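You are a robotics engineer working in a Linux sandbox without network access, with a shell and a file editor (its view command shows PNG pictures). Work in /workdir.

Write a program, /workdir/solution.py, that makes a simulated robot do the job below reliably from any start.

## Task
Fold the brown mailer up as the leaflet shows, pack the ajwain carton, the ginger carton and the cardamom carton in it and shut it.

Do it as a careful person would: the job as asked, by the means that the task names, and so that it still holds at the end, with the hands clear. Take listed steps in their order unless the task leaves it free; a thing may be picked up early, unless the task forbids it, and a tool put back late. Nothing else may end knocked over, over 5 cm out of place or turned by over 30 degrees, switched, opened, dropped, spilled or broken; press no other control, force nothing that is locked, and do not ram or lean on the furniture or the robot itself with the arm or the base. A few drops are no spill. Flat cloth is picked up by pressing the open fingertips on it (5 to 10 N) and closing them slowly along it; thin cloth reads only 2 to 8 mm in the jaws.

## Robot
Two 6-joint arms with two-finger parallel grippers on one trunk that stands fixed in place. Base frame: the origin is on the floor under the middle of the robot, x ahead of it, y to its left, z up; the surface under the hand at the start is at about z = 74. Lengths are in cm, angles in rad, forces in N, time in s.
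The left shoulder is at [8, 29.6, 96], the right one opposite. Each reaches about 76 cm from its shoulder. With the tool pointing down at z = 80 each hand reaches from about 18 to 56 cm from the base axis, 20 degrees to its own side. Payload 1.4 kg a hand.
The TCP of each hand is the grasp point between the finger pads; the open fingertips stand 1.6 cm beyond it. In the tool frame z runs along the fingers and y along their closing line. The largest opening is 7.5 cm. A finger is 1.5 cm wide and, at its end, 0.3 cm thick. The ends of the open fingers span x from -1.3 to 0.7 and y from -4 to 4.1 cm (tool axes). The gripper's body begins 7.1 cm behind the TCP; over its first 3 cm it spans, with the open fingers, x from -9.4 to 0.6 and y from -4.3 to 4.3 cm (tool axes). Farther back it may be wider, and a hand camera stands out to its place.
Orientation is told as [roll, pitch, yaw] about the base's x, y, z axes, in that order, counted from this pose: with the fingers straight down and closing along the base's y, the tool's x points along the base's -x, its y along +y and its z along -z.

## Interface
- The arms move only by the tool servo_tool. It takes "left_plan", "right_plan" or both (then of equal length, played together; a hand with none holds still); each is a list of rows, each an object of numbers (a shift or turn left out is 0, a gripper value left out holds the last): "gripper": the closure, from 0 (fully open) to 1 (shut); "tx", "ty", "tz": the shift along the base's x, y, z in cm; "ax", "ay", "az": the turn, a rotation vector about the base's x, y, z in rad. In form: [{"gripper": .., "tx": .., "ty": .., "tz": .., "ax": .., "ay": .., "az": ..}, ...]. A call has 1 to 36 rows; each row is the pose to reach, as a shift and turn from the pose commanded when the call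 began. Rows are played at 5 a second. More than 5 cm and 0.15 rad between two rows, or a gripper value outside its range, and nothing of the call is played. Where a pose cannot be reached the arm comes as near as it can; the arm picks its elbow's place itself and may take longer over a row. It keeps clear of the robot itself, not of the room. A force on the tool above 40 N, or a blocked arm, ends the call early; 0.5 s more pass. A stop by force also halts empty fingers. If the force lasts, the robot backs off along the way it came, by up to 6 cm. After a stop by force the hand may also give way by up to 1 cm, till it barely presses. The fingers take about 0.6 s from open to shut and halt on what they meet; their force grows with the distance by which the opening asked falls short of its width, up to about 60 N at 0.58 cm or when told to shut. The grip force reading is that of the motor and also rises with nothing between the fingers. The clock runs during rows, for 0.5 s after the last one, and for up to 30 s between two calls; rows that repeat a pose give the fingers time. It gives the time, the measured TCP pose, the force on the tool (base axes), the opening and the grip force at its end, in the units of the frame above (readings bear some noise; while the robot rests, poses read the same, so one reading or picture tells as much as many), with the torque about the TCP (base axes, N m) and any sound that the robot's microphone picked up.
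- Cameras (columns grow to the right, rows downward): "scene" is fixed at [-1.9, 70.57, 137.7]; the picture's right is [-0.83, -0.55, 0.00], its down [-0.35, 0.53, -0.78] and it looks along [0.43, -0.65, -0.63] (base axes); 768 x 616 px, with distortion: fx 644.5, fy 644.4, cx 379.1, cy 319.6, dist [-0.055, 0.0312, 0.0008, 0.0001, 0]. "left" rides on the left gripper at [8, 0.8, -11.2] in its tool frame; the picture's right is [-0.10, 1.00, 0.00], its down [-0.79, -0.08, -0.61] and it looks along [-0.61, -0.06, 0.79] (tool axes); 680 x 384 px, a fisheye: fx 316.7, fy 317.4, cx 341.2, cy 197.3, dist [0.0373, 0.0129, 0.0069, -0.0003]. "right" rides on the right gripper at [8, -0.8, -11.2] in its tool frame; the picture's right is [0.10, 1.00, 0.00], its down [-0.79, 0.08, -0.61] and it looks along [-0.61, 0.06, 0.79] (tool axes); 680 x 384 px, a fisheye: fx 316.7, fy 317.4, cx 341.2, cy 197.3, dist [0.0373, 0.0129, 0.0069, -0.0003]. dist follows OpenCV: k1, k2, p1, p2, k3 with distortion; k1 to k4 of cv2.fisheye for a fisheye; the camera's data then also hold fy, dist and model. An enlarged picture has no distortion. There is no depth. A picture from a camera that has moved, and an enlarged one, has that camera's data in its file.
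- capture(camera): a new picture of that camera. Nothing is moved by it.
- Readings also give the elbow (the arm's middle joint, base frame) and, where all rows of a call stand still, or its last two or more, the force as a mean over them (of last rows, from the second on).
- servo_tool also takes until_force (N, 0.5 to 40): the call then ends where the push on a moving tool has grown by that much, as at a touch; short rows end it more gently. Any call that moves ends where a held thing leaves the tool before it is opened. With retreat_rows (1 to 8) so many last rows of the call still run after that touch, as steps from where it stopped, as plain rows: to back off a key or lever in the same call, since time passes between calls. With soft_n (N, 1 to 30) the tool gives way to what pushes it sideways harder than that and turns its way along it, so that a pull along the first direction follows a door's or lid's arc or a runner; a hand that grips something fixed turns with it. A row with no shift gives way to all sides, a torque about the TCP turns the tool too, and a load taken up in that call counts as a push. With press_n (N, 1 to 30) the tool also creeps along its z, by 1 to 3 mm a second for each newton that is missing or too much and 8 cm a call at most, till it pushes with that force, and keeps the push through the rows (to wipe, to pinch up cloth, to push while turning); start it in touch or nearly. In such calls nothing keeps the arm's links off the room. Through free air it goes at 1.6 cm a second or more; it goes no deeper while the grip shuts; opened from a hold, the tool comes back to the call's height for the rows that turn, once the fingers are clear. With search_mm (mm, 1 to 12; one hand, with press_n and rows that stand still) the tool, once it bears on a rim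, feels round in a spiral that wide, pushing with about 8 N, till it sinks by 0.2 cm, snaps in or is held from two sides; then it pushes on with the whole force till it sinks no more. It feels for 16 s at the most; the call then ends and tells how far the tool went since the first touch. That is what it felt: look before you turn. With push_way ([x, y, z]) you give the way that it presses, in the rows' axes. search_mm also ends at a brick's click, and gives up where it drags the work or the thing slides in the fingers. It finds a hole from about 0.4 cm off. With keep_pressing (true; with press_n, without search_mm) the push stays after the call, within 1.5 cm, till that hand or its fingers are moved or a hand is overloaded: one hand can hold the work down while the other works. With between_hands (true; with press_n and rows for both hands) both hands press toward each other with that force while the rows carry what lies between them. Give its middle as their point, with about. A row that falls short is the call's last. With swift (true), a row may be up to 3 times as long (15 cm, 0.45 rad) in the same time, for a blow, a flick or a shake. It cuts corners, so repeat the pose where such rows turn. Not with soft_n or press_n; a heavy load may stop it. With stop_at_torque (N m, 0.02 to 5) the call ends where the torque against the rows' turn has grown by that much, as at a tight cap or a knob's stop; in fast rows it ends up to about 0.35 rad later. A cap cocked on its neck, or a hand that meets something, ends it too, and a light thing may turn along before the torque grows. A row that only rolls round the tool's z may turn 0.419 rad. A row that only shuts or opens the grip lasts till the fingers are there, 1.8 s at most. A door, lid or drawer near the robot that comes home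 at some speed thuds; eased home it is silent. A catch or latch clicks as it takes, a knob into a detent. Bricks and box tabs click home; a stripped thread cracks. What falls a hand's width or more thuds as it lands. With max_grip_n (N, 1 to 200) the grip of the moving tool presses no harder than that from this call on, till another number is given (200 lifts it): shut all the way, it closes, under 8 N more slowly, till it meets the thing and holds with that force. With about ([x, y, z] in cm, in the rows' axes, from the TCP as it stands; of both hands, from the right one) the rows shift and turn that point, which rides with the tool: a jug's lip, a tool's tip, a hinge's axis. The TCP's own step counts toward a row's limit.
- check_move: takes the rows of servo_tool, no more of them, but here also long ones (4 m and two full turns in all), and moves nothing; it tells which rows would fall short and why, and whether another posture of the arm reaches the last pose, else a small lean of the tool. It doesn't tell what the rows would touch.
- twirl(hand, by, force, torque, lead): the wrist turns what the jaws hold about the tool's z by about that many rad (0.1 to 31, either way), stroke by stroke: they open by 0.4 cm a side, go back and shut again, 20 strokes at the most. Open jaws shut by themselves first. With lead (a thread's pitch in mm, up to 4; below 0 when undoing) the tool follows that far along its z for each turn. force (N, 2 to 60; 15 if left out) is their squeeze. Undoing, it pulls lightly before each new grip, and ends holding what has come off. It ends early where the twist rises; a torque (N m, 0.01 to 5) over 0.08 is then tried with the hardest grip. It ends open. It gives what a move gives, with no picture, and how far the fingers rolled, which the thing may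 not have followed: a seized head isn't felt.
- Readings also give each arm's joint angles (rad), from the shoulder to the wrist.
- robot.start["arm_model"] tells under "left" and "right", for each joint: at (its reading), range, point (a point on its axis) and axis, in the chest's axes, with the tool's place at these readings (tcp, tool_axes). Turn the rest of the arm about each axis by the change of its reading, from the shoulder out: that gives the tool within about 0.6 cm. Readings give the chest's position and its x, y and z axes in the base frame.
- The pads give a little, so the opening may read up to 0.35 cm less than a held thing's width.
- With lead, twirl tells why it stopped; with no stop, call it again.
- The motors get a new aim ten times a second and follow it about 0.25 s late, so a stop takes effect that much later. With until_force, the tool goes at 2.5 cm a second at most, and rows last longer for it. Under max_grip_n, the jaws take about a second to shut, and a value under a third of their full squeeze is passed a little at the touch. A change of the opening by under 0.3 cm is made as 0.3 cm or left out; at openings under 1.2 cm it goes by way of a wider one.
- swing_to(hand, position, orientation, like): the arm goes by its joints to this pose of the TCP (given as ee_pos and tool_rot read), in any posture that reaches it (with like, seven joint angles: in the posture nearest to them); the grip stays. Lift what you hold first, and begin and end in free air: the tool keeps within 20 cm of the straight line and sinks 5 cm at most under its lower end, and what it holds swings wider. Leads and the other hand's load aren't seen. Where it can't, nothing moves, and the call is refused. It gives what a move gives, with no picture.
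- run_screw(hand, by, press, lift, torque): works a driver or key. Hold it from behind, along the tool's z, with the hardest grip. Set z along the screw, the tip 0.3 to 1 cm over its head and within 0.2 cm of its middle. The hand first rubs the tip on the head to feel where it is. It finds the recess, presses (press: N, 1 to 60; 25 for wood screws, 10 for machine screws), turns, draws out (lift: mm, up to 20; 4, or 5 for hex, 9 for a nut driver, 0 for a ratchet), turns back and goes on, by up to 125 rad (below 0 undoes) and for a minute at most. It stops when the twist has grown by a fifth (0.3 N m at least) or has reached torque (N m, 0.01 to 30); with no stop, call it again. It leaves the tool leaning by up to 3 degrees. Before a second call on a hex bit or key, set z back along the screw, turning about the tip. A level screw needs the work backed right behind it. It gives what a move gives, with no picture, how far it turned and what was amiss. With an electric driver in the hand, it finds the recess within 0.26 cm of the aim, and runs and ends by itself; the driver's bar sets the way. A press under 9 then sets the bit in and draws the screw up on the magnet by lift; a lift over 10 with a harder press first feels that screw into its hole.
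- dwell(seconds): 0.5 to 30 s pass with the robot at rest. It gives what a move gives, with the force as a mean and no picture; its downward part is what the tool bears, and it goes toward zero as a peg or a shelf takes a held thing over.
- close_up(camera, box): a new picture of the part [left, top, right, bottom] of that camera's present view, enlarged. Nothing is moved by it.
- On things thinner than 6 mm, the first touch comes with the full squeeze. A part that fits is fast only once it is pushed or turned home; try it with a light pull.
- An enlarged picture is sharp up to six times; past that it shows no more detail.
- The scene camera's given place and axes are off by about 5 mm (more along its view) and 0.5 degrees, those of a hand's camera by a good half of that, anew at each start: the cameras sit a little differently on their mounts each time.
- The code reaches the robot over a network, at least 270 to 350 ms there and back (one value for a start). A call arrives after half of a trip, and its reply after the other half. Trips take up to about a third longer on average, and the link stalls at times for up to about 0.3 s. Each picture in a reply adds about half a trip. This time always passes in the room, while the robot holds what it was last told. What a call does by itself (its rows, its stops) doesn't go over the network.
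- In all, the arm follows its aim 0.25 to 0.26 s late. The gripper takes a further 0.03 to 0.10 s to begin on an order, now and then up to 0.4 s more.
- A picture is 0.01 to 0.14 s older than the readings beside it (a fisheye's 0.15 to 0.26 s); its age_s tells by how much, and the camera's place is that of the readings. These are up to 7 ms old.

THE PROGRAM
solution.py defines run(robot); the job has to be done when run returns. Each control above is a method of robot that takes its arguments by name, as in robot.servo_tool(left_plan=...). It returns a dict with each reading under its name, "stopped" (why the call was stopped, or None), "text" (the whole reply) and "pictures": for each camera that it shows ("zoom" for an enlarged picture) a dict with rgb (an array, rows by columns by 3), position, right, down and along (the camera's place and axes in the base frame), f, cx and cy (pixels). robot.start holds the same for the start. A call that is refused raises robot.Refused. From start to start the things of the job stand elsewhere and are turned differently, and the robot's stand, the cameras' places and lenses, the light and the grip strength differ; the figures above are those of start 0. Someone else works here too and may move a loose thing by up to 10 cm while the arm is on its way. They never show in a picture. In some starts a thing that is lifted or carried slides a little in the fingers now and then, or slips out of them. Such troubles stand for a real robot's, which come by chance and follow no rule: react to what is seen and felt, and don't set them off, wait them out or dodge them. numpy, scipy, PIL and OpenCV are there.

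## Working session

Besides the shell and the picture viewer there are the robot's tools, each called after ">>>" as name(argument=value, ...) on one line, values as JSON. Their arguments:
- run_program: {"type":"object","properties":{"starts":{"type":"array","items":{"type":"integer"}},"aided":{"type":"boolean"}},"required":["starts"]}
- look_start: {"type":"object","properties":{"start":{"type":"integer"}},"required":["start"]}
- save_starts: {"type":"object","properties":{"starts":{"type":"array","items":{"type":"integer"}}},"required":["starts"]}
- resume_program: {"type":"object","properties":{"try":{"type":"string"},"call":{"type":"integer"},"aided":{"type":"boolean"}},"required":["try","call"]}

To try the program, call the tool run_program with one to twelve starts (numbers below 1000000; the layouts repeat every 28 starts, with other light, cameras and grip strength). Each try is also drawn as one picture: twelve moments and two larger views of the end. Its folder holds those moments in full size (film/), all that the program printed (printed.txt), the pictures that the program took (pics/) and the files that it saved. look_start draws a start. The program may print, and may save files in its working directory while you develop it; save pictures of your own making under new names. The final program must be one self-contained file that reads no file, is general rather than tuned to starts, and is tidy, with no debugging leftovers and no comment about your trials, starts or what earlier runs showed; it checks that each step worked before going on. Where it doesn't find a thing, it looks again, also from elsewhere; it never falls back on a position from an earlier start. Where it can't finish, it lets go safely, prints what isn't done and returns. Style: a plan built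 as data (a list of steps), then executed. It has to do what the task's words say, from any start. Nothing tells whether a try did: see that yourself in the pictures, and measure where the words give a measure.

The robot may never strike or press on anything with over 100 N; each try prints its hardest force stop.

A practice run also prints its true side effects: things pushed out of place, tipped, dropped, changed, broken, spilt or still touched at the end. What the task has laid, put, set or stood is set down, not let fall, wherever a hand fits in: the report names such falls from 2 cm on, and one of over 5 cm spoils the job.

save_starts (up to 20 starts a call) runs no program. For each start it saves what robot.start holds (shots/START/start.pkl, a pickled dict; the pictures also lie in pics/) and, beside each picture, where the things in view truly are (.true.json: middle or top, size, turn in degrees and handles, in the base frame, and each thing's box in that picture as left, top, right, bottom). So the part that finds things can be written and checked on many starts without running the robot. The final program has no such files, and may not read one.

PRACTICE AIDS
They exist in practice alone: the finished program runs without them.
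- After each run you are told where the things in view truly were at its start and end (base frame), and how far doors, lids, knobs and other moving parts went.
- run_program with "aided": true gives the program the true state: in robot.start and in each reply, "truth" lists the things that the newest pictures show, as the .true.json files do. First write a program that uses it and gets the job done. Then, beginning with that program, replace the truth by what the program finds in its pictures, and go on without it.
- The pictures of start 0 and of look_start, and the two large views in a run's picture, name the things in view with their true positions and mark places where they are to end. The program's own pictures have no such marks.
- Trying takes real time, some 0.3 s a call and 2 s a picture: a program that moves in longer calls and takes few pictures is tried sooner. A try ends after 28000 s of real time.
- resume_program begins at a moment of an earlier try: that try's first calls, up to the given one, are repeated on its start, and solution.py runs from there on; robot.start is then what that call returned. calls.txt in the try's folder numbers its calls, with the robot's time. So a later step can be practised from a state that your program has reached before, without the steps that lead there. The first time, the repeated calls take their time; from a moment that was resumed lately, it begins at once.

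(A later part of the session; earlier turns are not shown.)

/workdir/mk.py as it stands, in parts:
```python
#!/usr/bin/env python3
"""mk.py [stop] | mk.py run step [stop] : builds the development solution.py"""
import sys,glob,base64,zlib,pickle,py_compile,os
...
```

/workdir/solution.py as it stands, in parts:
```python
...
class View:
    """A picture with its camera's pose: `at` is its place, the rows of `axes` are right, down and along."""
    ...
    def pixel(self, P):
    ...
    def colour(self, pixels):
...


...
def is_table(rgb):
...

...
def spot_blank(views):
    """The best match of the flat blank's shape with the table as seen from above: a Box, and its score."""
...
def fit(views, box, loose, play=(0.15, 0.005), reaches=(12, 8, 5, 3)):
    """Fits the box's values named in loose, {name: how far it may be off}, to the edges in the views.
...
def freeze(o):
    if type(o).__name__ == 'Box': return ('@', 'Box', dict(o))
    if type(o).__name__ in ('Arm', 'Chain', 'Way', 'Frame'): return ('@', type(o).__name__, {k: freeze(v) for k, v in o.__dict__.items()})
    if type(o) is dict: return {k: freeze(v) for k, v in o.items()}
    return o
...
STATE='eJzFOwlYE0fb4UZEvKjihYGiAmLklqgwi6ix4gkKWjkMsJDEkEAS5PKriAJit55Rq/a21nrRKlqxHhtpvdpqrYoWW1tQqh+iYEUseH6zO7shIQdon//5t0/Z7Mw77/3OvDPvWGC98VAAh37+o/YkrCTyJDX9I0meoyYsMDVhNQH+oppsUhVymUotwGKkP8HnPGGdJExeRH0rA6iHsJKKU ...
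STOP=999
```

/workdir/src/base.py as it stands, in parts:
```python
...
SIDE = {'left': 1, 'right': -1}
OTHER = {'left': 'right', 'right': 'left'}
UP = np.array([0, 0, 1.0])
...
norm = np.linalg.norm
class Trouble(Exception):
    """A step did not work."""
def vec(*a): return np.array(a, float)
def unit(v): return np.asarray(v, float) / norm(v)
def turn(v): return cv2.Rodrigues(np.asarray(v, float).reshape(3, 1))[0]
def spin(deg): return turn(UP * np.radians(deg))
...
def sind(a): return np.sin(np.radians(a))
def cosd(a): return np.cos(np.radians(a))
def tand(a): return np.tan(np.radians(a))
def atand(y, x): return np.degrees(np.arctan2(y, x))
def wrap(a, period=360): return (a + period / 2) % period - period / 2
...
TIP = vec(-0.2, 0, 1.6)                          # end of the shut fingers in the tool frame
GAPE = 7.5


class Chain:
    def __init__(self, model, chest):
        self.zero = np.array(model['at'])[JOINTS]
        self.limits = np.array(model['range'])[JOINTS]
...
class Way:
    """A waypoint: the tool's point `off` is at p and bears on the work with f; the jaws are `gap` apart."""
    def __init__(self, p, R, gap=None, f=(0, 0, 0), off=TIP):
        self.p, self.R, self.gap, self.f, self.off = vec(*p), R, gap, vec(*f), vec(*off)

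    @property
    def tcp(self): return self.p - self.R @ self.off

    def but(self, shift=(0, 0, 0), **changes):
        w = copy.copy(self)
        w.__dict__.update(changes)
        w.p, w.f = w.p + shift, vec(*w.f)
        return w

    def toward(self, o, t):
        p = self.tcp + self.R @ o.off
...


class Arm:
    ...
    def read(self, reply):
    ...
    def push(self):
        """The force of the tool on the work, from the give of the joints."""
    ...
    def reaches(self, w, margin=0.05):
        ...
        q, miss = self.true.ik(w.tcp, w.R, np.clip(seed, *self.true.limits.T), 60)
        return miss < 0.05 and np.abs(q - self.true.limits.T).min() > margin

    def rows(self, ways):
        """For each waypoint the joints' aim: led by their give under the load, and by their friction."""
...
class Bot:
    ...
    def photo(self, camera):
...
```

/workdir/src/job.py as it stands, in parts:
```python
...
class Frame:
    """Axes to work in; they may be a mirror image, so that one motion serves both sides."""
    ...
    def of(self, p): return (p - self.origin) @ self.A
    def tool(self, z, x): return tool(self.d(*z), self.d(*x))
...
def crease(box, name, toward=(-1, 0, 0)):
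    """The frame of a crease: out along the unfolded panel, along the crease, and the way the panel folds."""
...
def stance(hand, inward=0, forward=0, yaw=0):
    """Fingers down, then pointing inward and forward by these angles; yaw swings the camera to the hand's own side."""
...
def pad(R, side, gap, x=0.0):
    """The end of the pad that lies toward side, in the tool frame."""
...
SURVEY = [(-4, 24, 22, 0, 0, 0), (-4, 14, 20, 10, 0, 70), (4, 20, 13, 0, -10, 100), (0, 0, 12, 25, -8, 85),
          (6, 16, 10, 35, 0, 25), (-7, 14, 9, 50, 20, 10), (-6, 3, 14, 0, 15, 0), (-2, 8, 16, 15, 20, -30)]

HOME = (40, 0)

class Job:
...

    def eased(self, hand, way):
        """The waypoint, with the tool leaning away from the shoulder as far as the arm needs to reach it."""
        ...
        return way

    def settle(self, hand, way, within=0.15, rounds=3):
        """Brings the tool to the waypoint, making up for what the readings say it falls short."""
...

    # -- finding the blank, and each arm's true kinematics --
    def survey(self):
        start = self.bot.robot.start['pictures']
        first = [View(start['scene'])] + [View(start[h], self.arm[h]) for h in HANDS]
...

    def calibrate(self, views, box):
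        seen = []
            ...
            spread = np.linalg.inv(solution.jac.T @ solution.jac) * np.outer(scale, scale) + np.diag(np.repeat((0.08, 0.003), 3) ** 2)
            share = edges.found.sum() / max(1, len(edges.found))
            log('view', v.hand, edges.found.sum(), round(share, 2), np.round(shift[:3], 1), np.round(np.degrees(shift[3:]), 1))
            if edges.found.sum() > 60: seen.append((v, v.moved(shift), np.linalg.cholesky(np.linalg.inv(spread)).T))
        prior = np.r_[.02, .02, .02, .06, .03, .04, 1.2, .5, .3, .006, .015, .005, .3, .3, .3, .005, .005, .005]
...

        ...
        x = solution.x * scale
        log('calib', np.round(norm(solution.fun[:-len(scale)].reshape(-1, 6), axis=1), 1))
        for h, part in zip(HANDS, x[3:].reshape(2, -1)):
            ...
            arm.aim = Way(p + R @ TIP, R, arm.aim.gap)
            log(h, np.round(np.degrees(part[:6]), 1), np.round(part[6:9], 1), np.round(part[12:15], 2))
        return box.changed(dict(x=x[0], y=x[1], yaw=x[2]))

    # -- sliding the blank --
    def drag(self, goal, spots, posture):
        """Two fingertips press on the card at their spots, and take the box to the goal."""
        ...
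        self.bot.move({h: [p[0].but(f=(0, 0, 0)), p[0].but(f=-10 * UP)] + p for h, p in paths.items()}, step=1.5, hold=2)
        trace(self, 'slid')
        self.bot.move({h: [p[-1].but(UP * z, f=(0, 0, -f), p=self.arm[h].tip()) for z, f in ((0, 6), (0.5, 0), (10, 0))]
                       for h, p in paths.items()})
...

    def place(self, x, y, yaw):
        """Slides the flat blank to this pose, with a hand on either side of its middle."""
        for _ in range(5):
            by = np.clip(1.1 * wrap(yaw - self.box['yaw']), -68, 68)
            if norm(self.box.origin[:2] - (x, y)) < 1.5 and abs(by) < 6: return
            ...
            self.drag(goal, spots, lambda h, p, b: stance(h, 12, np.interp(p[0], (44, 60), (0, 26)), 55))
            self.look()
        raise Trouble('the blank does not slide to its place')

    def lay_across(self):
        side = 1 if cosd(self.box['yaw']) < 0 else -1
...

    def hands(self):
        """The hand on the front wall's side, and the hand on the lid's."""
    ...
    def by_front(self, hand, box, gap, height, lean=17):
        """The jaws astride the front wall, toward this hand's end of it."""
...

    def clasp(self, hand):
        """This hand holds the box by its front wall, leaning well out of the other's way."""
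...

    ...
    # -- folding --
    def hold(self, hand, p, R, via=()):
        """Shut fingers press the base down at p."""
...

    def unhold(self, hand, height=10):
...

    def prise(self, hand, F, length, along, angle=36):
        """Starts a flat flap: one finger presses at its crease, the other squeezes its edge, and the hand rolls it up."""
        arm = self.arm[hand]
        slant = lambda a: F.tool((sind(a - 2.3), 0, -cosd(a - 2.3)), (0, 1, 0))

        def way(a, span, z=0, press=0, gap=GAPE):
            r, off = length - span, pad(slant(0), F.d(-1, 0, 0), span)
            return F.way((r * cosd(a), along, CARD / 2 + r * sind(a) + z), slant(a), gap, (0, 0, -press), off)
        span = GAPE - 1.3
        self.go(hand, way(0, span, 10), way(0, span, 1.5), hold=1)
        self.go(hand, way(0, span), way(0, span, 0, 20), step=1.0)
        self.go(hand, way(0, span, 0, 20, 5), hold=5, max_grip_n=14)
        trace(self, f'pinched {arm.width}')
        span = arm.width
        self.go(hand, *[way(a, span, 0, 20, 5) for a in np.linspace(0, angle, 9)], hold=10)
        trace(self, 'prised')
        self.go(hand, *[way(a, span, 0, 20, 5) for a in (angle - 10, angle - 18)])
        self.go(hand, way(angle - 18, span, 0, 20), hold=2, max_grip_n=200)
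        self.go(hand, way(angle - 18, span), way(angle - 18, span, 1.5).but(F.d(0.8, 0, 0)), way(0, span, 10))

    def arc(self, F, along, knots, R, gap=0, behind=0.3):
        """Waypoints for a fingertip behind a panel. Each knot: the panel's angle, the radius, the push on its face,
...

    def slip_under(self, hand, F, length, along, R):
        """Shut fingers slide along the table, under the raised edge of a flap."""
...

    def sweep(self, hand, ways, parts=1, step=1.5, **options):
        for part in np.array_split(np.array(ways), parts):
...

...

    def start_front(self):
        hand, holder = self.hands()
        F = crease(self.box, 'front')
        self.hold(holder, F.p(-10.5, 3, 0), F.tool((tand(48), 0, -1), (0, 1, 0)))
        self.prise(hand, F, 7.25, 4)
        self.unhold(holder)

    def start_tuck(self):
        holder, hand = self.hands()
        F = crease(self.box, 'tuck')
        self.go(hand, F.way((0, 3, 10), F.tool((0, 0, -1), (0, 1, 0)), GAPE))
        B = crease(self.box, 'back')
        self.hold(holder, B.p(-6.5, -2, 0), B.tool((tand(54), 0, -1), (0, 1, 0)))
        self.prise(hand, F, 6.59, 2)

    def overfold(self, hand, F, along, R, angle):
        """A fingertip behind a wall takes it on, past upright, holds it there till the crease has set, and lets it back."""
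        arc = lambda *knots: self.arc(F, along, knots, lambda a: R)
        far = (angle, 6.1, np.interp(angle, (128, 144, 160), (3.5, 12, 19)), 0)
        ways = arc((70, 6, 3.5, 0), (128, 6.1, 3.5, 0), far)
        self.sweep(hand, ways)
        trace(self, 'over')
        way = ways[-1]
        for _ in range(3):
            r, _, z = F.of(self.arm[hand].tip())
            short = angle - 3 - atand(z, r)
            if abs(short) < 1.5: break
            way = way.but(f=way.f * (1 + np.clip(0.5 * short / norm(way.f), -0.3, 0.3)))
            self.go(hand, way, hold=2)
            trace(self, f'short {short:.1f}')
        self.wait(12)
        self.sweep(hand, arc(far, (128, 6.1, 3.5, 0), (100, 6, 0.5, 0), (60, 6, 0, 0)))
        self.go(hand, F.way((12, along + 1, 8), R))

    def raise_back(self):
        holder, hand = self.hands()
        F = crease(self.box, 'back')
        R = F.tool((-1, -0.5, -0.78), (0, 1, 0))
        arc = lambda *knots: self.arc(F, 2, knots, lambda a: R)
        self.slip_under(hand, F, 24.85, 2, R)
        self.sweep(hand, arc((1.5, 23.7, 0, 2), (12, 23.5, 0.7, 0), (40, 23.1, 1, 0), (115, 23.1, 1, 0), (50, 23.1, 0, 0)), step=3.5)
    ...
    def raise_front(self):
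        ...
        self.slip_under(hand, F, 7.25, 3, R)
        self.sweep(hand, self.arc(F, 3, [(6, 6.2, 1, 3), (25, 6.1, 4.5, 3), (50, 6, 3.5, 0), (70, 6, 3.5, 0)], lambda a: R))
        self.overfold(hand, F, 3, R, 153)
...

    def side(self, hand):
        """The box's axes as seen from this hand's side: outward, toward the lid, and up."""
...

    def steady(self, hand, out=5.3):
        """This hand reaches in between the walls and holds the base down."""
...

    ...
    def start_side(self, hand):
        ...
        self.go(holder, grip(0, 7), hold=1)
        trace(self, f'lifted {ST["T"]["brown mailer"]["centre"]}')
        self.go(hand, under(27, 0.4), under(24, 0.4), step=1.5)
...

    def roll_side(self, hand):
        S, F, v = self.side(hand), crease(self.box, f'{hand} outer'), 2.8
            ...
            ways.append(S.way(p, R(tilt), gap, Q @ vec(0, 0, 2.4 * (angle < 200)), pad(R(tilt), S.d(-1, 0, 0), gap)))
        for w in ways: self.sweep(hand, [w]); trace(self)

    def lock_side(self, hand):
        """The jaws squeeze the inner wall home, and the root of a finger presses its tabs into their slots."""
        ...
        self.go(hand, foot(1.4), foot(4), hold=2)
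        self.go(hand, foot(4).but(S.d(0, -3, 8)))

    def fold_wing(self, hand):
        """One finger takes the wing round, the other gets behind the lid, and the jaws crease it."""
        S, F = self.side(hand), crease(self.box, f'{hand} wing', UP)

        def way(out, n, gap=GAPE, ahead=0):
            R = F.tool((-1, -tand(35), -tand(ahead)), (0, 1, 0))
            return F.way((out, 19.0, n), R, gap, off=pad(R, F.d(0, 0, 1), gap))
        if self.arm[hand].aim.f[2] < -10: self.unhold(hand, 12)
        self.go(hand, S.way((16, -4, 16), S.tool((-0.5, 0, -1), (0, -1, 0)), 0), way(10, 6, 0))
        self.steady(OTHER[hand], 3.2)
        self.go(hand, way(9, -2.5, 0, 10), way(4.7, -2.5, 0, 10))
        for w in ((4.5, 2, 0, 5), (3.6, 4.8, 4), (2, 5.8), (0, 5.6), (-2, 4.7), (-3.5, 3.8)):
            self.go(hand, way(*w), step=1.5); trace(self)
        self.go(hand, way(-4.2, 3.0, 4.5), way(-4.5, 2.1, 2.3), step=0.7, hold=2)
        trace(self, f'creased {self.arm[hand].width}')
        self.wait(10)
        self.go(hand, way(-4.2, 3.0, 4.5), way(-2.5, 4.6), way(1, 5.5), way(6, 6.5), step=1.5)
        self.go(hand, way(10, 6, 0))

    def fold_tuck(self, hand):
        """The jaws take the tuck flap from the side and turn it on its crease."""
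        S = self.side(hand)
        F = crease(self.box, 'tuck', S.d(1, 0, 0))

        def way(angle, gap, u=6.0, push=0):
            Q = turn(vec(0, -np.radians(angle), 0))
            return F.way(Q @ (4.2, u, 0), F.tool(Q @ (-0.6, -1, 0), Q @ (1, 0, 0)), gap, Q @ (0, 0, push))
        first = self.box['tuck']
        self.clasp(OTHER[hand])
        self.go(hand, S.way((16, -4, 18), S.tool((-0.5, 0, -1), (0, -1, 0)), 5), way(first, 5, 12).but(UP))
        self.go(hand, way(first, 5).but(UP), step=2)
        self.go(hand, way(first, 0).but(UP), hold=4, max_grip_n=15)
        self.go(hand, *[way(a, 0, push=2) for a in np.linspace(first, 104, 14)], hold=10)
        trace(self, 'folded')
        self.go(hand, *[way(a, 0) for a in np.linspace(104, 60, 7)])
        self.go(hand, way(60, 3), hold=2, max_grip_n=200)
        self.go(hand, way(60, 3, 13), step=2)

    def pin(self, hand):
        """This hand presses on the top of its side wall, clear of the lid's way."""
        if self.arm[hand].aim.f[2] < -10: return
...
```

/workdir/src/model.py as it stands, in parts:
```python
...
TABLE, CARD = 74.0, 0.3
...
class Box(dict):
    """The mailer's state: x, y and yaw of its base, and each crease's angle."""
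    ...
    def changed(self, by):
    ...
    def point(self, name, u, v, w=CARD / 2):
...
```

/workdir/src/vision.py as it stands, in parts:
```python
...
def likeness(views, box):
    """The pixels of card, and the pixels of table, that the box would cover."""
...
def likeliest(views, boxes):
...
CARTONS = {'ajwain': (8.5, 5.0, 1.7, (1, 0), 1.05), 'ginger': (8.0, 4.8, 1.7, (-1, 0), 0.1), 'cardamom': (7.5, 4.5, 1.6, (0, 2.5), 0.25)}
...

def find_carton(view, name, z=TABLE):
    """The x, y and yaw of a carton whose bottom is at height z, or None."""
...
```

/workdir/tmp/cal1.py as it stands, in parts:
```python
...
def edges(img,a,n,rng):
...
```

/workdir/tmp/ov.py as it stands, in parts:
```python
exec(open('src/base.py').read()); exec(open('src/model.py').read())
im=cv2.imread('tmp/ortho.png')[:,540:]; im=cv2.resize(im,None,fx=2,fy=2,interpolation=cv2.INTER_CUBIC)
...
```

View /workdir/tmp/a.jpg

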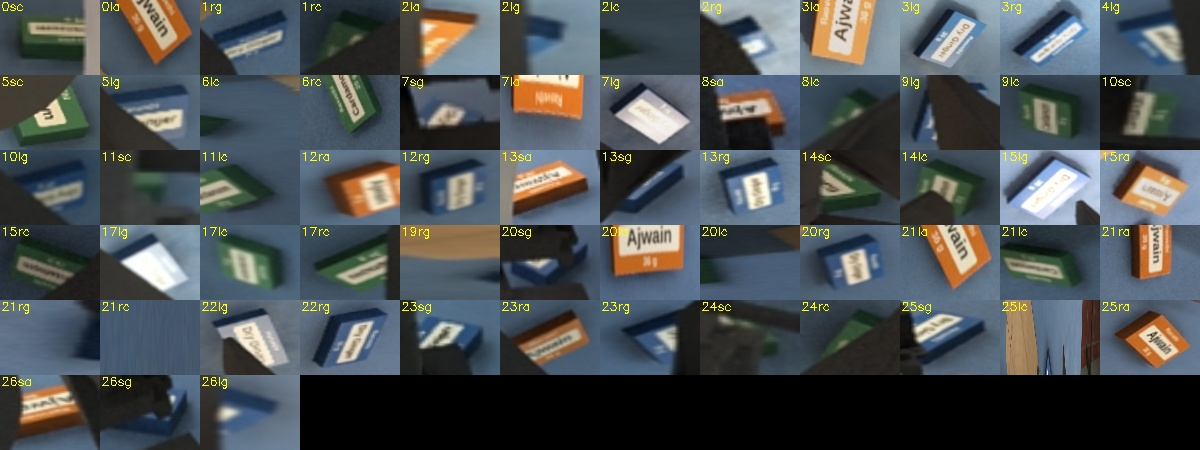

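```bash
cd /workdir; cp src/job.py tmp/job_old.py; python3 - <<'E'
s=open('src/base.py').read()
s=s.replace("GAPE = 7.5\n","""GAPE = 7.5
# The gripper's outermost points in the tool frame (camera, plate, open fingers, wrist), and the space that the robot's stand takes.
HULL = np.array([(x, s * y, z) for s in (1, -1) for x, y, z in (
    (10.3, 2, -11), (10.3, 2, -14.5), (-9.4, 4.3, -7.1), (-7, 6.6, -5.9), (1, 6.6, -5.9), (5, 5, -20), (-5, 5, -20))])
STAND = vec(19.8, 45.5, 87.8)
""")
s=s.replace("""        return miss < 0.05 and np.abs(q - self.true.limits.T).min() > margin
""","""        return miss < 0.05 and np.abs(q - self.true.limits.T).min() > margin and not (np.abs(HULL @ w.R.T + w.tcp) < STAND).all(1).any()
""")
open('src/base.py','w').write(s)
s=open('src/model.py').read()
s=s.replace("""    @property
    def origin(self)""","""    def but(self, values): return self.changed({k: v - self[k] for k, v in values.items()})

    @property
    def origin(self)""")
open('src/model.py','w').write(s)

old=open('tmp/job_old.py').read()
def part(a,b): return old[old.index(a):old.index(b)]
new=old[:old.index("HOME = (40, 0)")].rstrip()+'''
# Tool places and stances from which the hands search the table.
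SWEEP = [(41, 24, 4, 0, 85), (31, 33, 0, 0, 0), (36, 30, 0, 0, -55), (28, 32, 0, -20, 20), (40, 36, 0, 10, 40)]
HOME = 40, 0, -90            # where the box is folded, its front toward the robot
LEAN = 17                    # the tool's lean toward the robot that fits it between the box's walls


class Hands:
    """Moves that serve all parts of the job."""
    def __init__(self, robot):
        self.bot = Bot(robot)
        self.arm = self.bot.arm
        self.box, self.cartons = None, {}

    def go(self, hand, *ways, **options): self.bot.move({hand: list(ways)}, **options)

    def wait(self, seconds): self.bot.robot.dwell(seconds=seconds)

    def post(self, hand):
        """Where a hand waits, and looks at the mailer."""
        return Way((41, 24 * SIDE[hand], TABLE + 19), stance(hand, 4, 0, 85), GAPE)

    def park(self): self.bot.move({h: [Way((34, 36 * SIDE[h], TABLE + 22), stance(h, yaw=30), GAPE)] for h in HANDS})

'''+part("    def eased(","    # -- finding the blank")+'''    def squeeze(self, hand, way, force, width):
        """Shuts the jaws with this force; says whether they came to about this width."""
        for _ in range(3):
            self.go(hand, way, hold=4, max_grip_n=force)
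            if self.arm[hand].width < width + 0.5: break
        trace(self, f'squeezed {self.arm[hand].width}')
        return abs(self.arm[hand].width - width) < 0.5

    def withdraw(self):
        """Each hand lets go, backs out along its fingers, and goes aside on the robot's side of the work."""
        for hand, arm in self.arm.items():
            try:
                p, R = arm.pose()
                free = Way(p + R @ TIP, R, min(arm.width + 1, GAPE))
                self.go(hand, free, hold=2, max_grip_n=200)
                if SIDE[hand] * p[1] > 20 and p[2] > TABLE + 15: continue
                back = free.but(UP * 2 - R[:, 2] * 7)
                high = Way((31, back.p[1], max(back.p[2], TABLE + 18)), stance(hand, 10, 0, 20))
                self.go(hand, *[w for w in (back, high) if arm.reaches(w)], high.but(p=vec(32, 28 * SIDE[hand], TABLE + 20)))
            except Trouble as why:
                print(f'The {hand} hand did not get clear: {why}')


class Eyes(Hands):
    """Finds the mailer and the cartons, and each arm's true kinematics."""
    def survey(self):
        start = self.bot.robot.start['pictures']
        self.park()
        before = self.bot.photo('scene')
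        first = [self.bot.photo(h) for h in HANDS]
        box, score = spot_blank([before] + first + [View(start['scene'])] * (self.box is None))
        if score < 0.5: raise Trouble('the blank is not in view')
        self.box = box = fit([before], box, dict(x=3, y=3, yaw=6), reaches=(24, 12, 6, 3))[0]
        middle, views = box.point('base', 0, 4), []
        for hand in HANDS:
            s, arm = SIDE[hand], self.arm[hand]
            for ahead, beside, height, *angles in SURVEY:
                p = np.clip(middle[0] + ahead, 32, 48), s * np.clip(s * middle[1] + beside, -2, 32), TABLE + height
                way = Way(p, stance(hand, *angles), GAPE)
                if arm.reaches(way):
                    self.go(hand, way, hold=1)
                    views.append(self.bot.photo(hand))
            self.park()
        after = self.bot.photo('scene')
        gain, loss = likeness([after], box) - likeness([before], box)
        log('  survey', gain, loss, likeness([before], box))
        if loss - gain > 0.04 * likeness([before], box)[0]: raise Trouble('the blank was moved during the survey')
        self.box = self.calibrate(views, box)
        for name in CARTONS:
            found = find_carton(after, name)
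            if found is not None: self.cartons[name] = found

'''+part("    def calibrate(","    # -- sliding the blank").replace("            share = edges.found.sum() / max(1, len(edges.found))\n","").replace("            log('view', v.hand, edges.found.sum(), round(share, 2), np.round(shift[:3], 1), np.round(np.degrees(shift[3:]), 1))\n","").replace("            log(h, np.round(np.degrees(part[:6]), 1), np.round(part[6:9], 1), np.round(part[12:15], 2))\n","").replace("log('calib', np.round(norm(solution.fun[:-len(scale)].reshape(-1, 6), axis=1), 1))","log('  calib', np.round(norm(solution.fun[:-len(scale)].reshape(-1, 6), axis=1)).astype(int))")+'''    def locate(self, views, box):
        """The box's pose: near the given one, or else wherever within 12 cm its shape suits best."""
        refine = lambda guess: fit(views, guess, dict(x=2, y=2, yaw=5), reaches=(20, 12, 6))[0]
        box = refine(box)
        card, table = likeness(views, box)
        if table < 0.03 * card: return box
        far = box
        for step, count, swing in ((4, 3, (0,)), (2, 1, (-30, -20, -10, 0, 10, 20, 30)), (1, 1, (-5, 0, 5))):
            shifts = step * np.arange(-count, count + 1)
            far = likeliest(views, [far.changed(dict(x=x, y=y, yaw=a)) for x in shifts for y in shifts for a in swing])
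        return likeliest(views, [box, refine(far)])

    def look(self, expected=()):
        """Both hands look at the mailer, for its pose and for the creases that should now stand as expected."""
        self.bot.move({h: [self.post(h)] for h in HANDS}, hold=1)
        views, expected = [self.bot.photo(h) for h in HANDS], dict(expected)
        keep(self, views, expected)
        box = self.locate(views, self.box.but(expected))
        for name, angle in expected.items():
            doubt = lambda a: 4 * abs(a - angle) + 150 * (a != angle)
            box[name] = max([angle, *range(-30 * (name == 'lid'), 125, 5)], key=lambda a: likeness(views, box.but({name: a})) @ (1, -1) - doubt(a))
        loose = {name: 1.5 for name in ('front', 'back', 'lid') if box[name] and not box['left outer']}
        self.box = fit(views, box, {**loose, **dict.fromkeys(expected, 3), 'x': 1, 'y': 1, 'yaw': 2}, reaches=(8, 5, 3))[0]
        card, table = likeness(views, self.box)
        report(self, card, table)
        if card < 4000 or table > 0.1 * card: raise Trouble('the mailer does not look as it should')

    def spot(self, name):
        """Where a carton lies, roughly: from the scene camera, or else as the hands sweep the table."""
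        def views():
            yield self.bot.photo('scene')
            for x, y, *angles in SWEEP:
                self.bot.move({h: [Way((x, y * SIDE[h], TABLE + 21), stance(h, *angles), GAPE)] for h in HANDS}, hold=1)
                yield from map(self.bot.photo, HANDS)
        for view in views():
            found = find_carton(view, name)
            if found is not None: return found
        raise Trouble(f'the {name} carton is not in view')


class Packer(Eyes):
    """Handles the cartons."""
    @staticmethod
    def hand_for(pose): return 'left' if pose[1] > 0 else 'right'

    def astride(self, hand, pose, leans=(LEAN, 8, 0, -8, -16, 26, 35)):
        """The open jaws round a carton that lies on the table, with the first lean that works; or None."""
        along = spin(pose[2])[:, 0]
        along *= np.sign(along[:2] @ (pose[:2] - (6, 30 * SIDE[hand])))
        for lean in leans:
            for d in (along, -along):
                way = Way((*pose[:2], TABLE + 0.25 + abs(lean) / 80), tool(tand(lean) * d - UP, -d), GAPE)
                if all(self.arm[hand].reaches(way.but(UP * z), 0.1) for z in (0, 7)): return way

    def seek(self, name):
        """Finds a carton from close by, from several sides if need be; returns the hand that saw it."""
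        for again in (False, True):
            if again or name not in self.cartons: self.cartons[name] = self.spot(name)
            pose = self.cartons[name]
            hand = self.hand_for(pose)
            grip = self.astride(hand, pose)
            for R in [grip.R] * bool(grip) + [stance(hand, yaw=yaw) for yaw in (0, 70, -60, 110)]:
                ways = (Way(vec(*pose[:2], TABLE + z) + unit(R[:, 0] * (1, 1, 0)) * back, R, GAPE) for back, z in ((7, 7), (2, 9), (15, 10), (24, 12)))
                way = next(filter(self.arm[hand].reaches, ways), None)
                if not way: continue
                self.go(hand, self.eased(hand, way.but(UP * 4)), way, hold=1)
                found = find_carton(self.bot.photo(hand), name)
                report_carton(self, name, found)
                if found is not None:
                    self.cartons[name] = found
                    return hand if norm(found[:2] - pose[:2]) < 4 else self.seek(name)
        raise Trouble(f'the {name} carton is not to be made out')

    def draw_in(self, hand, name):
        """A fingertip on top of a carton that the jaws cannot get at draws it to where they can."""
        pose, arm = self.cartons[name], self.arm[hand]
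        top = vec(*pose[:2], TABLE + CARTONS[name][2] + 0.2)
        pull = unit(vec(42, np.clip(abs(pose[1]), 30, 44) * SIDE[hand], top[2]) - top)
        ways = (self.eased(hand, Way(top + UP * 6, stance(hand, 0, forward, yaw), 0)) for forward, yaw in ((0, 0), (-10, 85), (-25, 85)))
        way = next((w.but(p=top) for w in ways if arm.reaches(w) and arm.reaches(w.but(p=top))), None)
        if not way: raise Trouble(f'the {name} carton is out of reach')
        self.go(hand, way.but(UP * 6), way.but(UP * 1.5))
        self.go(hand, way, way.but(f=-6 * UP), way.but(f=2.5 * pull - 6 * UP), way.but(7 * pull, f=2.5 * pull - 6 * UP), step=1.2, hold=1)
        self.go(hand, way.but(7 * pull), way.but(7 * pull + 6 * UP))
        pose[:2] += 7 * pull[:2]

    def in_jaws(self, hand, name, bottom):
        """Where the held carton is, from the fingertips; None if the camera cannot make it out."""
        if abs(self.arm[hand].width - CARTONS[name][1]) > 0.5: raise Trouble(f'the {name} carton is not in the jaws')
        tip = self.arm[hand].tip()
        found = find_carton(self.bot.photo(hand), name, tip[2] - bottom)
        log('  in jaws', None if found is None else np.r_[found[:2] - tip[:2], found[2]], self.arm[hand].width)
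        return None if found is None else vec(*found[:2] - tip[:2], 0) @ self.arm[hand].pose()[1]

    def pick(self, hand, name, way):
        """Takes a carton gently and lifts it a little; returns the fingertips' height over its bottom, and its place in the jaws."""
        self.go(hand, way.but(UP * 3.5))
        self.settle(hand, way.but(UP * 3.5), rounds=1)
        self.go(hand, way, step=1.5, hold=1)
        self.settle(hand, way, 0.25, 1)
        held = self.squeeze(hand, self.arm[hand].aim.but(gap=0), 8, CARTONS[name][1] - 0.05)
        bottom = self.arm[hand].tip()[2] - TABLE
        if not held or bottom > 1.2: raise Trouble(f'the jaws missed the {name} carton')
        self.go(hand, way.but(UP * 2, gap=0), step=1.5, hold=1, carrying=True)
        return bottom, self.in_jaws(hand, name, bottom)

    def put(self, hand, name, way, room):
        """Sets the held carton down at the waypoint, opens the jaws by so much, and rises."""
        self.go(hand, way.but(UP * 2.5, gap=0), step=2, hold=1, carrying=True)
        self.settle(hand, way.but(UP * 2.5, gap=0), rounds=2)
        way = self.arm[hand].aim.but(UP * -2.5)
        self.go(hand, way.but(f=-1.0 * UP), step=0.8, hold=2)
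        trace(self, 'put')
        self.go(hand, way.but(gap=CARTONS[name][1] + room), hold=3, max_grip_n=200)
        self.go(hand, way.but(UP * 3, gap=CARTONS[name][1] + room), step=1.5)

    def free_spot(self, hand, name):
        """A pose on bare table at this hand's side, clear of the folding and of the other cartons."""
        self.go(hand, Way((33, 42 * SIDE[hand], TABLE + 20), stance(hand, 0, -8, 0), GAPE), hold=1)
        views = [self.bot.photo(camera) for camera in (hand, 'scene')]
        patch = np.stack(np.meshgrid(np.arange(-5.5, 6), np.arange(-4, 5), [TABLE]), -1).reshape(-1, 3)
        others = [pose for other, pose in self.cartons.items() if other != name]

        def cost(spot):
            bare = np.any([is_table(v.colour(v.pixel(patch + (*spot, 0)))) for v in views], 0).mean()
            crowd = sum(max(0, 12 - norm(pose[:2] - spot)) for pose in others)
            return 30 * (1 - bare) + 4 * crowd + abs(abs(spot[1]) - 46) + abs(spot[0] - 38) / 4
        return vec(*min(((x, y * SIDE[hand]) for x in range(36, 56, 2) for y in (43, 46, 49)), key=cost), 0)

    def clear(self, name):
        """Sets a carton aside, unless it lies clear of the folding and ready to be taken."""
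        for _ in range(5):
            hand = self.seek(name)
            pose = self.cartons[name]
            aside = abs(pose[1]) > 41.5 or norm(pose[:2] - HOME[:2]) > 42
            if aside and self.astride(hand, pose, [LEAN]): return hand
            if not self.astride(hand, pose):
                self.draw_in(hand, name)
                continue
            spot = self.free_spot(hand, name)
            way = self.astride(self.seek(name), self.cartons[name])
            if not way: continue
            bottom, _ = self.pick(hand, name, way)
            along = unit(-way.R[:, 0] * (1, 1, 0))
            there = Way((*spot[:2], TABLE + bottom), spin(-atand(along[1], along[0])) @ way.R, 0)
            self.go(hand, way.but(UP * 3.5, gap=0), there.but(UP * 3.5), step=2.5, carrying=True)
            self.put(hand, name, there, 2)
            self.cartons[name] = spot
        raise Trouble(f'the {name} carton does not get to a free place')

    def set_aside(self, name):
        for other in set(CARTONS) - set(self.cartons): self.cartons[other] = self.spot(other)
        self.clear(name)
        self.bot.move({h: [self.post(h)] for h in HANDS})

    def within(self, u, z, gap):
        """The tool in the box, its jaws closing along it."""
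        F = Frame(self.box.origin, *spin(self.box['yaw']).T)
        return F.way((u, 0.4, z), F.tool((0, tand(LEAN), -1), (0, -1, 0)), gap)

    def doorway(self, hand, gap):
        """The way in, from this hand's side and over the front corner."""
        return [self.within(-u * SIDE[hand], z, gap).but(spin(self.box['yaw']) @ (0, -4, 0)) for u, z in ((22, 11), (8, 11.5))]

    def shove(self, hand, start, end, gap):
        """Shut fingers go down beside a carton in the box, and push it along as they move and open."""
        self.go(hand, self.within(start, 3.5, 0), hold=1)
        self.settle(hand, self.within(start, 3.5, 0), rounds=1)
        self.go(hand, self.within(start, 0.9, 0), step=1.5)
        self.go(hand, self.within(end, 0.9, 0), self.within(end, 0.9, gap / 2), self.within(end, 0.9, gap), step=0.7, hold=3)
        self.settle(hand, self.within(end, 0.9, gap), rounds=1)
        trace(self, 'shoved')
        self.go(hand, self.within(end - 0.5 * (not gap), 1.2, 0), self.within(end - 0.5 * (not gap), 4, 0), step=1.5)

    def leave_box(self, hand):
        u = (self.arm[hand].aim.p - self.box.origin) @ spin(self.box['yaw'])[:, 0]
        self.go(hand, self.within(u, 9, None).but(spin(self.box['yaw']) @ (0, -1.5, 0)), *self.doorway(hand, None)[::-1])

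    def make_room(self):
        """The jaws part the two cartons in the box, for the third."""
        hand = self.hand_for(self.cartons['cardamom'])
        self.go(hand, *self.doorway(hand, 0), self.within(1.4, 10, 0))
        self.shove(hand, 1.4, -0.1, 4.7)
        self.leave_box(hand)

    def pack(self, name, u, pushed_to=None):
        """Sets a carton down in the box, so far along it."""
        for last in (False, False, True):
            hand = self.clear(name)
            way = self.astride(hand, self.cartons[name], [LEAN])
            bottom, seat = self.pick(hand, name, way)
            door = self.doorway(hand, 0)
            self.go(hand, way.but(UP * 3.5, gap=0), door[0].but(UP * -7), door[0], step=2.5, hold=1, carrying=True)
            now = self.in_jaws(hand, name, bottom)
            if last or now is None or (abs(now[0]) < 1.5 and (seat is None or norm(now - seat) < 0.6)): break
            self.go(hand, door[0].but(UP * -7), way.but(UP * 3.5, gap=0), step=2.5, carrying=True)
            self.put(hand, name, way, 2)
        there = self.within(u, CARD + bottom, 0)
        if now is not None: there = there.but(-(there.R @ now) * (1, 1, 0))
        self.go(hand, door[1], there.but(UP * 9.5), step=2.5, carrying=True)
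        self.put(hand, name, there, 0.5)
        if pushed_to: self.shove(hand, u - 4, pushed_to - CARTONS[name][1] / 2 - 0.5, 0)
        self.leave_box(hand)


class Folder(Packer):
    """Folds the mailer."""
'''
new+=part("    def drag(","    def lay_across").replace("        trace(self, 'slid')\n","").replace("def place(self, x, y, yaw):\n","def place(self, x, y, yaw):\n").replace("        for _ in range(5):\n            by =","        for _ in range(6):\n            self.look()\n            by =").replace(" 55))\n            self.look()\n"," 55))\n")
new+=part("    def lay_across","    def clasp(")
new+='''    def clasp(self, hand, lean=35, height=5.3, via=()):
        """This hand takes the box by its front wall."""
        way = lambda gap, z: self.by_front(hand, self.box, gap, z, lean)
        self.go(hand, *via, self.eased(hand, way(5, 11)), way(5, height))
        if not self.squeeze(hand, way(0, height), 30, CARD): raise Trouble('the jaws missed the front wall')

    def unclasp(self, hand):
        way = self.arm[hand].aim.but(gap=4.5)
        self.go(hand, way, hold=2, max_grip_n=200)
        self.go(hand, self.eased(hand, way.but(UP * 6)))

    def by_corner(self, hand): return self.side(hand).way((15, -7, 14), stance(hand, 20, 0, 85))

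    def round_lid(self):
        """The way of the hand on the lid's side to the base, past the raised lid."""
        F = crease(self.box, 'front')
        return [F.way(p, F.tool((0, 0, -1), (0, 1, 0))) for p in ((-27, 17, 20), (-5, 17, 20), (-5.5, 4, 13))]

    def turn_to_face(self):
        """Takes the box by its front wall and turns it till that wall faces the robot."""
        hand, by = self.hands()[1], vec(*HOME) - [self.box[k] for k in ('x', 'y', 'yaw')]
        by[2] = wrap(by[2])
        stages = [self.box.changed(dict(zip(('x', 'y', 'yaw'), by * t))) for t in np.linspace(0, 1, 9)]
        self.clasp(hand, LEAN, 5, self.round_lid() * int(abs(by[2]) > 40))
        self.go(hand, *[self.by_front(hand, b, 0, 5) for b in stages], step=2, hold=1)
        self.box = stages[-1]
        self.unclasp(hand)
        self.go(hand, self.by_corner(hand))

'''
new+=part("    def hold(","    def prise(")
new+='''    def prise(self, hand, F, length, along, angle=36):
        """Starts a flat flap: one finger presses at its crease, the other squeezes its edge, and the hand rolls it up."""
        slant = lambda a: F.tool((sind(a - 2.3), 0, -cosd(a - 2.3)), (0, 1, 0))

        def way(a, span, z=0, press=0, gap=GAPE):
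            r, off = length - span, pad(slant(0), F.d(-1, 0, 0), span)
            return F.way((r * cosd(a), along, CARD / 2 + r * sind(a) + z), slant(a), gap, (0, 0, -press), off)
        span = GAPE - 1.3
        self.go(hand, way(0, span, 10), way(0, span, 1.5), hold=1)
        self.go(hand, way(0, span), way(0, span, 0, 20), step=1.0)
        self.squeeze(hand, way(0, span, 0, 20, 5), 14, span + 0.2)
        span = self.arm[hand].width
        self.go(hand, *[way(a, span, 0, 20, 5) for a in np.linspace(0, angle, 9)], hold=10)
        trace(self, 'prised')
        self.go(hand, *[way(a, span, 0, 20, 5) for a in (angle - 10, angle - 18)])
        self.go(hand, way(angle - 18, span, 0, 20), hold=2, max_grip_n=200)
        self.go(hand, way(angle - 18, span), way(angle - 18, span, 1.5).but(F.d(0.8, 0, 0)), way(0, span, 10))

'''
new+=part("    def arc(","    def sweep(")
new+='''    def start_front(self):
        hand, holder = self.hands()
        F = crease(self.box, 'front')
        self.hold(holder, F.p(-10.5, 3, 0), F.tool((tand(48), 0, -1), (0, 1, 0)))
        self.prise(hand, F, 7.25, 4)
        self.unhold(holder)

    def hold_behind(self, holder):
        """The hand on the front's side presses the base, leaning away from the back wall."""
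        B = crease(self.box, 'back')
        self.hold(holder, B.p(-6.5, -2, 0), B.tool((tand(54), 0, -1), (0, 1, 0)))

    def start_tuck(self):
        holder, hand = self.hands()
        F = crease(self.box, 'tuck')
        self.go(hand, F.way((0, 3, 10), F.tool((0, 0, -1), (0, 1, 0)), GAPE))
        self.hold_behind(holder)
        self.prise(hand, F, 6.59, 2)
        self.unhold(holder)

    def overfold(self, hand, F, along, R, angle=143):
        """A fingertip behind a wall takes it on, past upright, holds it there till the crease has set, and lets it back."""
        arc = lambda *knots: self.arc(F, along, knots, lambda a: R)
        far = (angle, 6.1, 11.5, 0)
        ways = arc((70, 6, 3.5, 0), (128, 6.1, 3.5, 0), far)
        self.go(hand, *ways, step=1.5)
        way = ways[-1]
        for _ in range(3):
            r, _, z = F.of(self.arm[hand].tip())
            short = angle - 3 - atand(z, r)
            trace(self, f'short {short:.1f}')
            if short < 1.0: break
            way = way.but(f=way.f * (1 + min(0.5 * short / norm(way.f), 0.3)))
            self.go(hand, way, hold=2)
        self.wait(12)
        trace(self, 'held')
        self.go(hand, *arc(far, (128, 6.1, 3.5, 0), (100, 6, 0.5, 0), (60, 6, 0, 0)), step=1.5)
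        self.go(hand, F.way((12, along + 1, 8), R))

    def raise_back(self):
        holder, hand = self.hands()
        F = crease(self.box, 'back')
        R = F.tool((-1, -0.5, -0.78), (0, 1, 0))
        arc = lambda *knots: self.arc(F, 2, knots, lambda a: R)
        self.go(hand, F.way((27, 2, 12), R, 0))
        self.hold_behind(holder)
        if self.box['back'] < 30:
            self.slip_under(hand, F, 24.85, 2, R)
            self.go(hand, *arc((1.5, 23.7, 0, 2), (12, 23.5, 0.7, 0), (40, 23.1, 1, 0), (115, 23.1, 1, 0), (50, 23.1, 0, 0)), step=3.5)
        self.go(hand, *arc((45, 20, 0, 0), (45, 6, 0, 0), (70, 6, 3.5, 0)), step=2.5)
        self.overfold(hand, F, 2, R)
        self.go(hand, F.way((24, 3, 14), R))
        self.unhold(holder, 4)
        self.go(holder, self.arm[holder].aim.but(F.d(-12, 0, 7)))

    def raise_front(self):
        hand, holder = self.hands()
        F = crease(self.box, 'front')
        R = F.tool((-1, 0, -0.7), (0, 1, 0))
        self.go(hand, F.way((10, 3, 8), R, 0))
        self.hold(holder, F.p(-8.2, -3, 0), F.tool((0, 0, -1), (0, 1, 0)), self.round_lid())
        if self.box['front'] < 30: self.slip_under(hand, F, 7.25, 3, R)
        self.go(hand, *self.arc(F, 3, [(6, 6.2, 1, 3), (25, 6.1, 4.5, 3), (50, 6, 3.5, 0), (70, 6, 3.5, 0)], lambda a: R), step=1.5)
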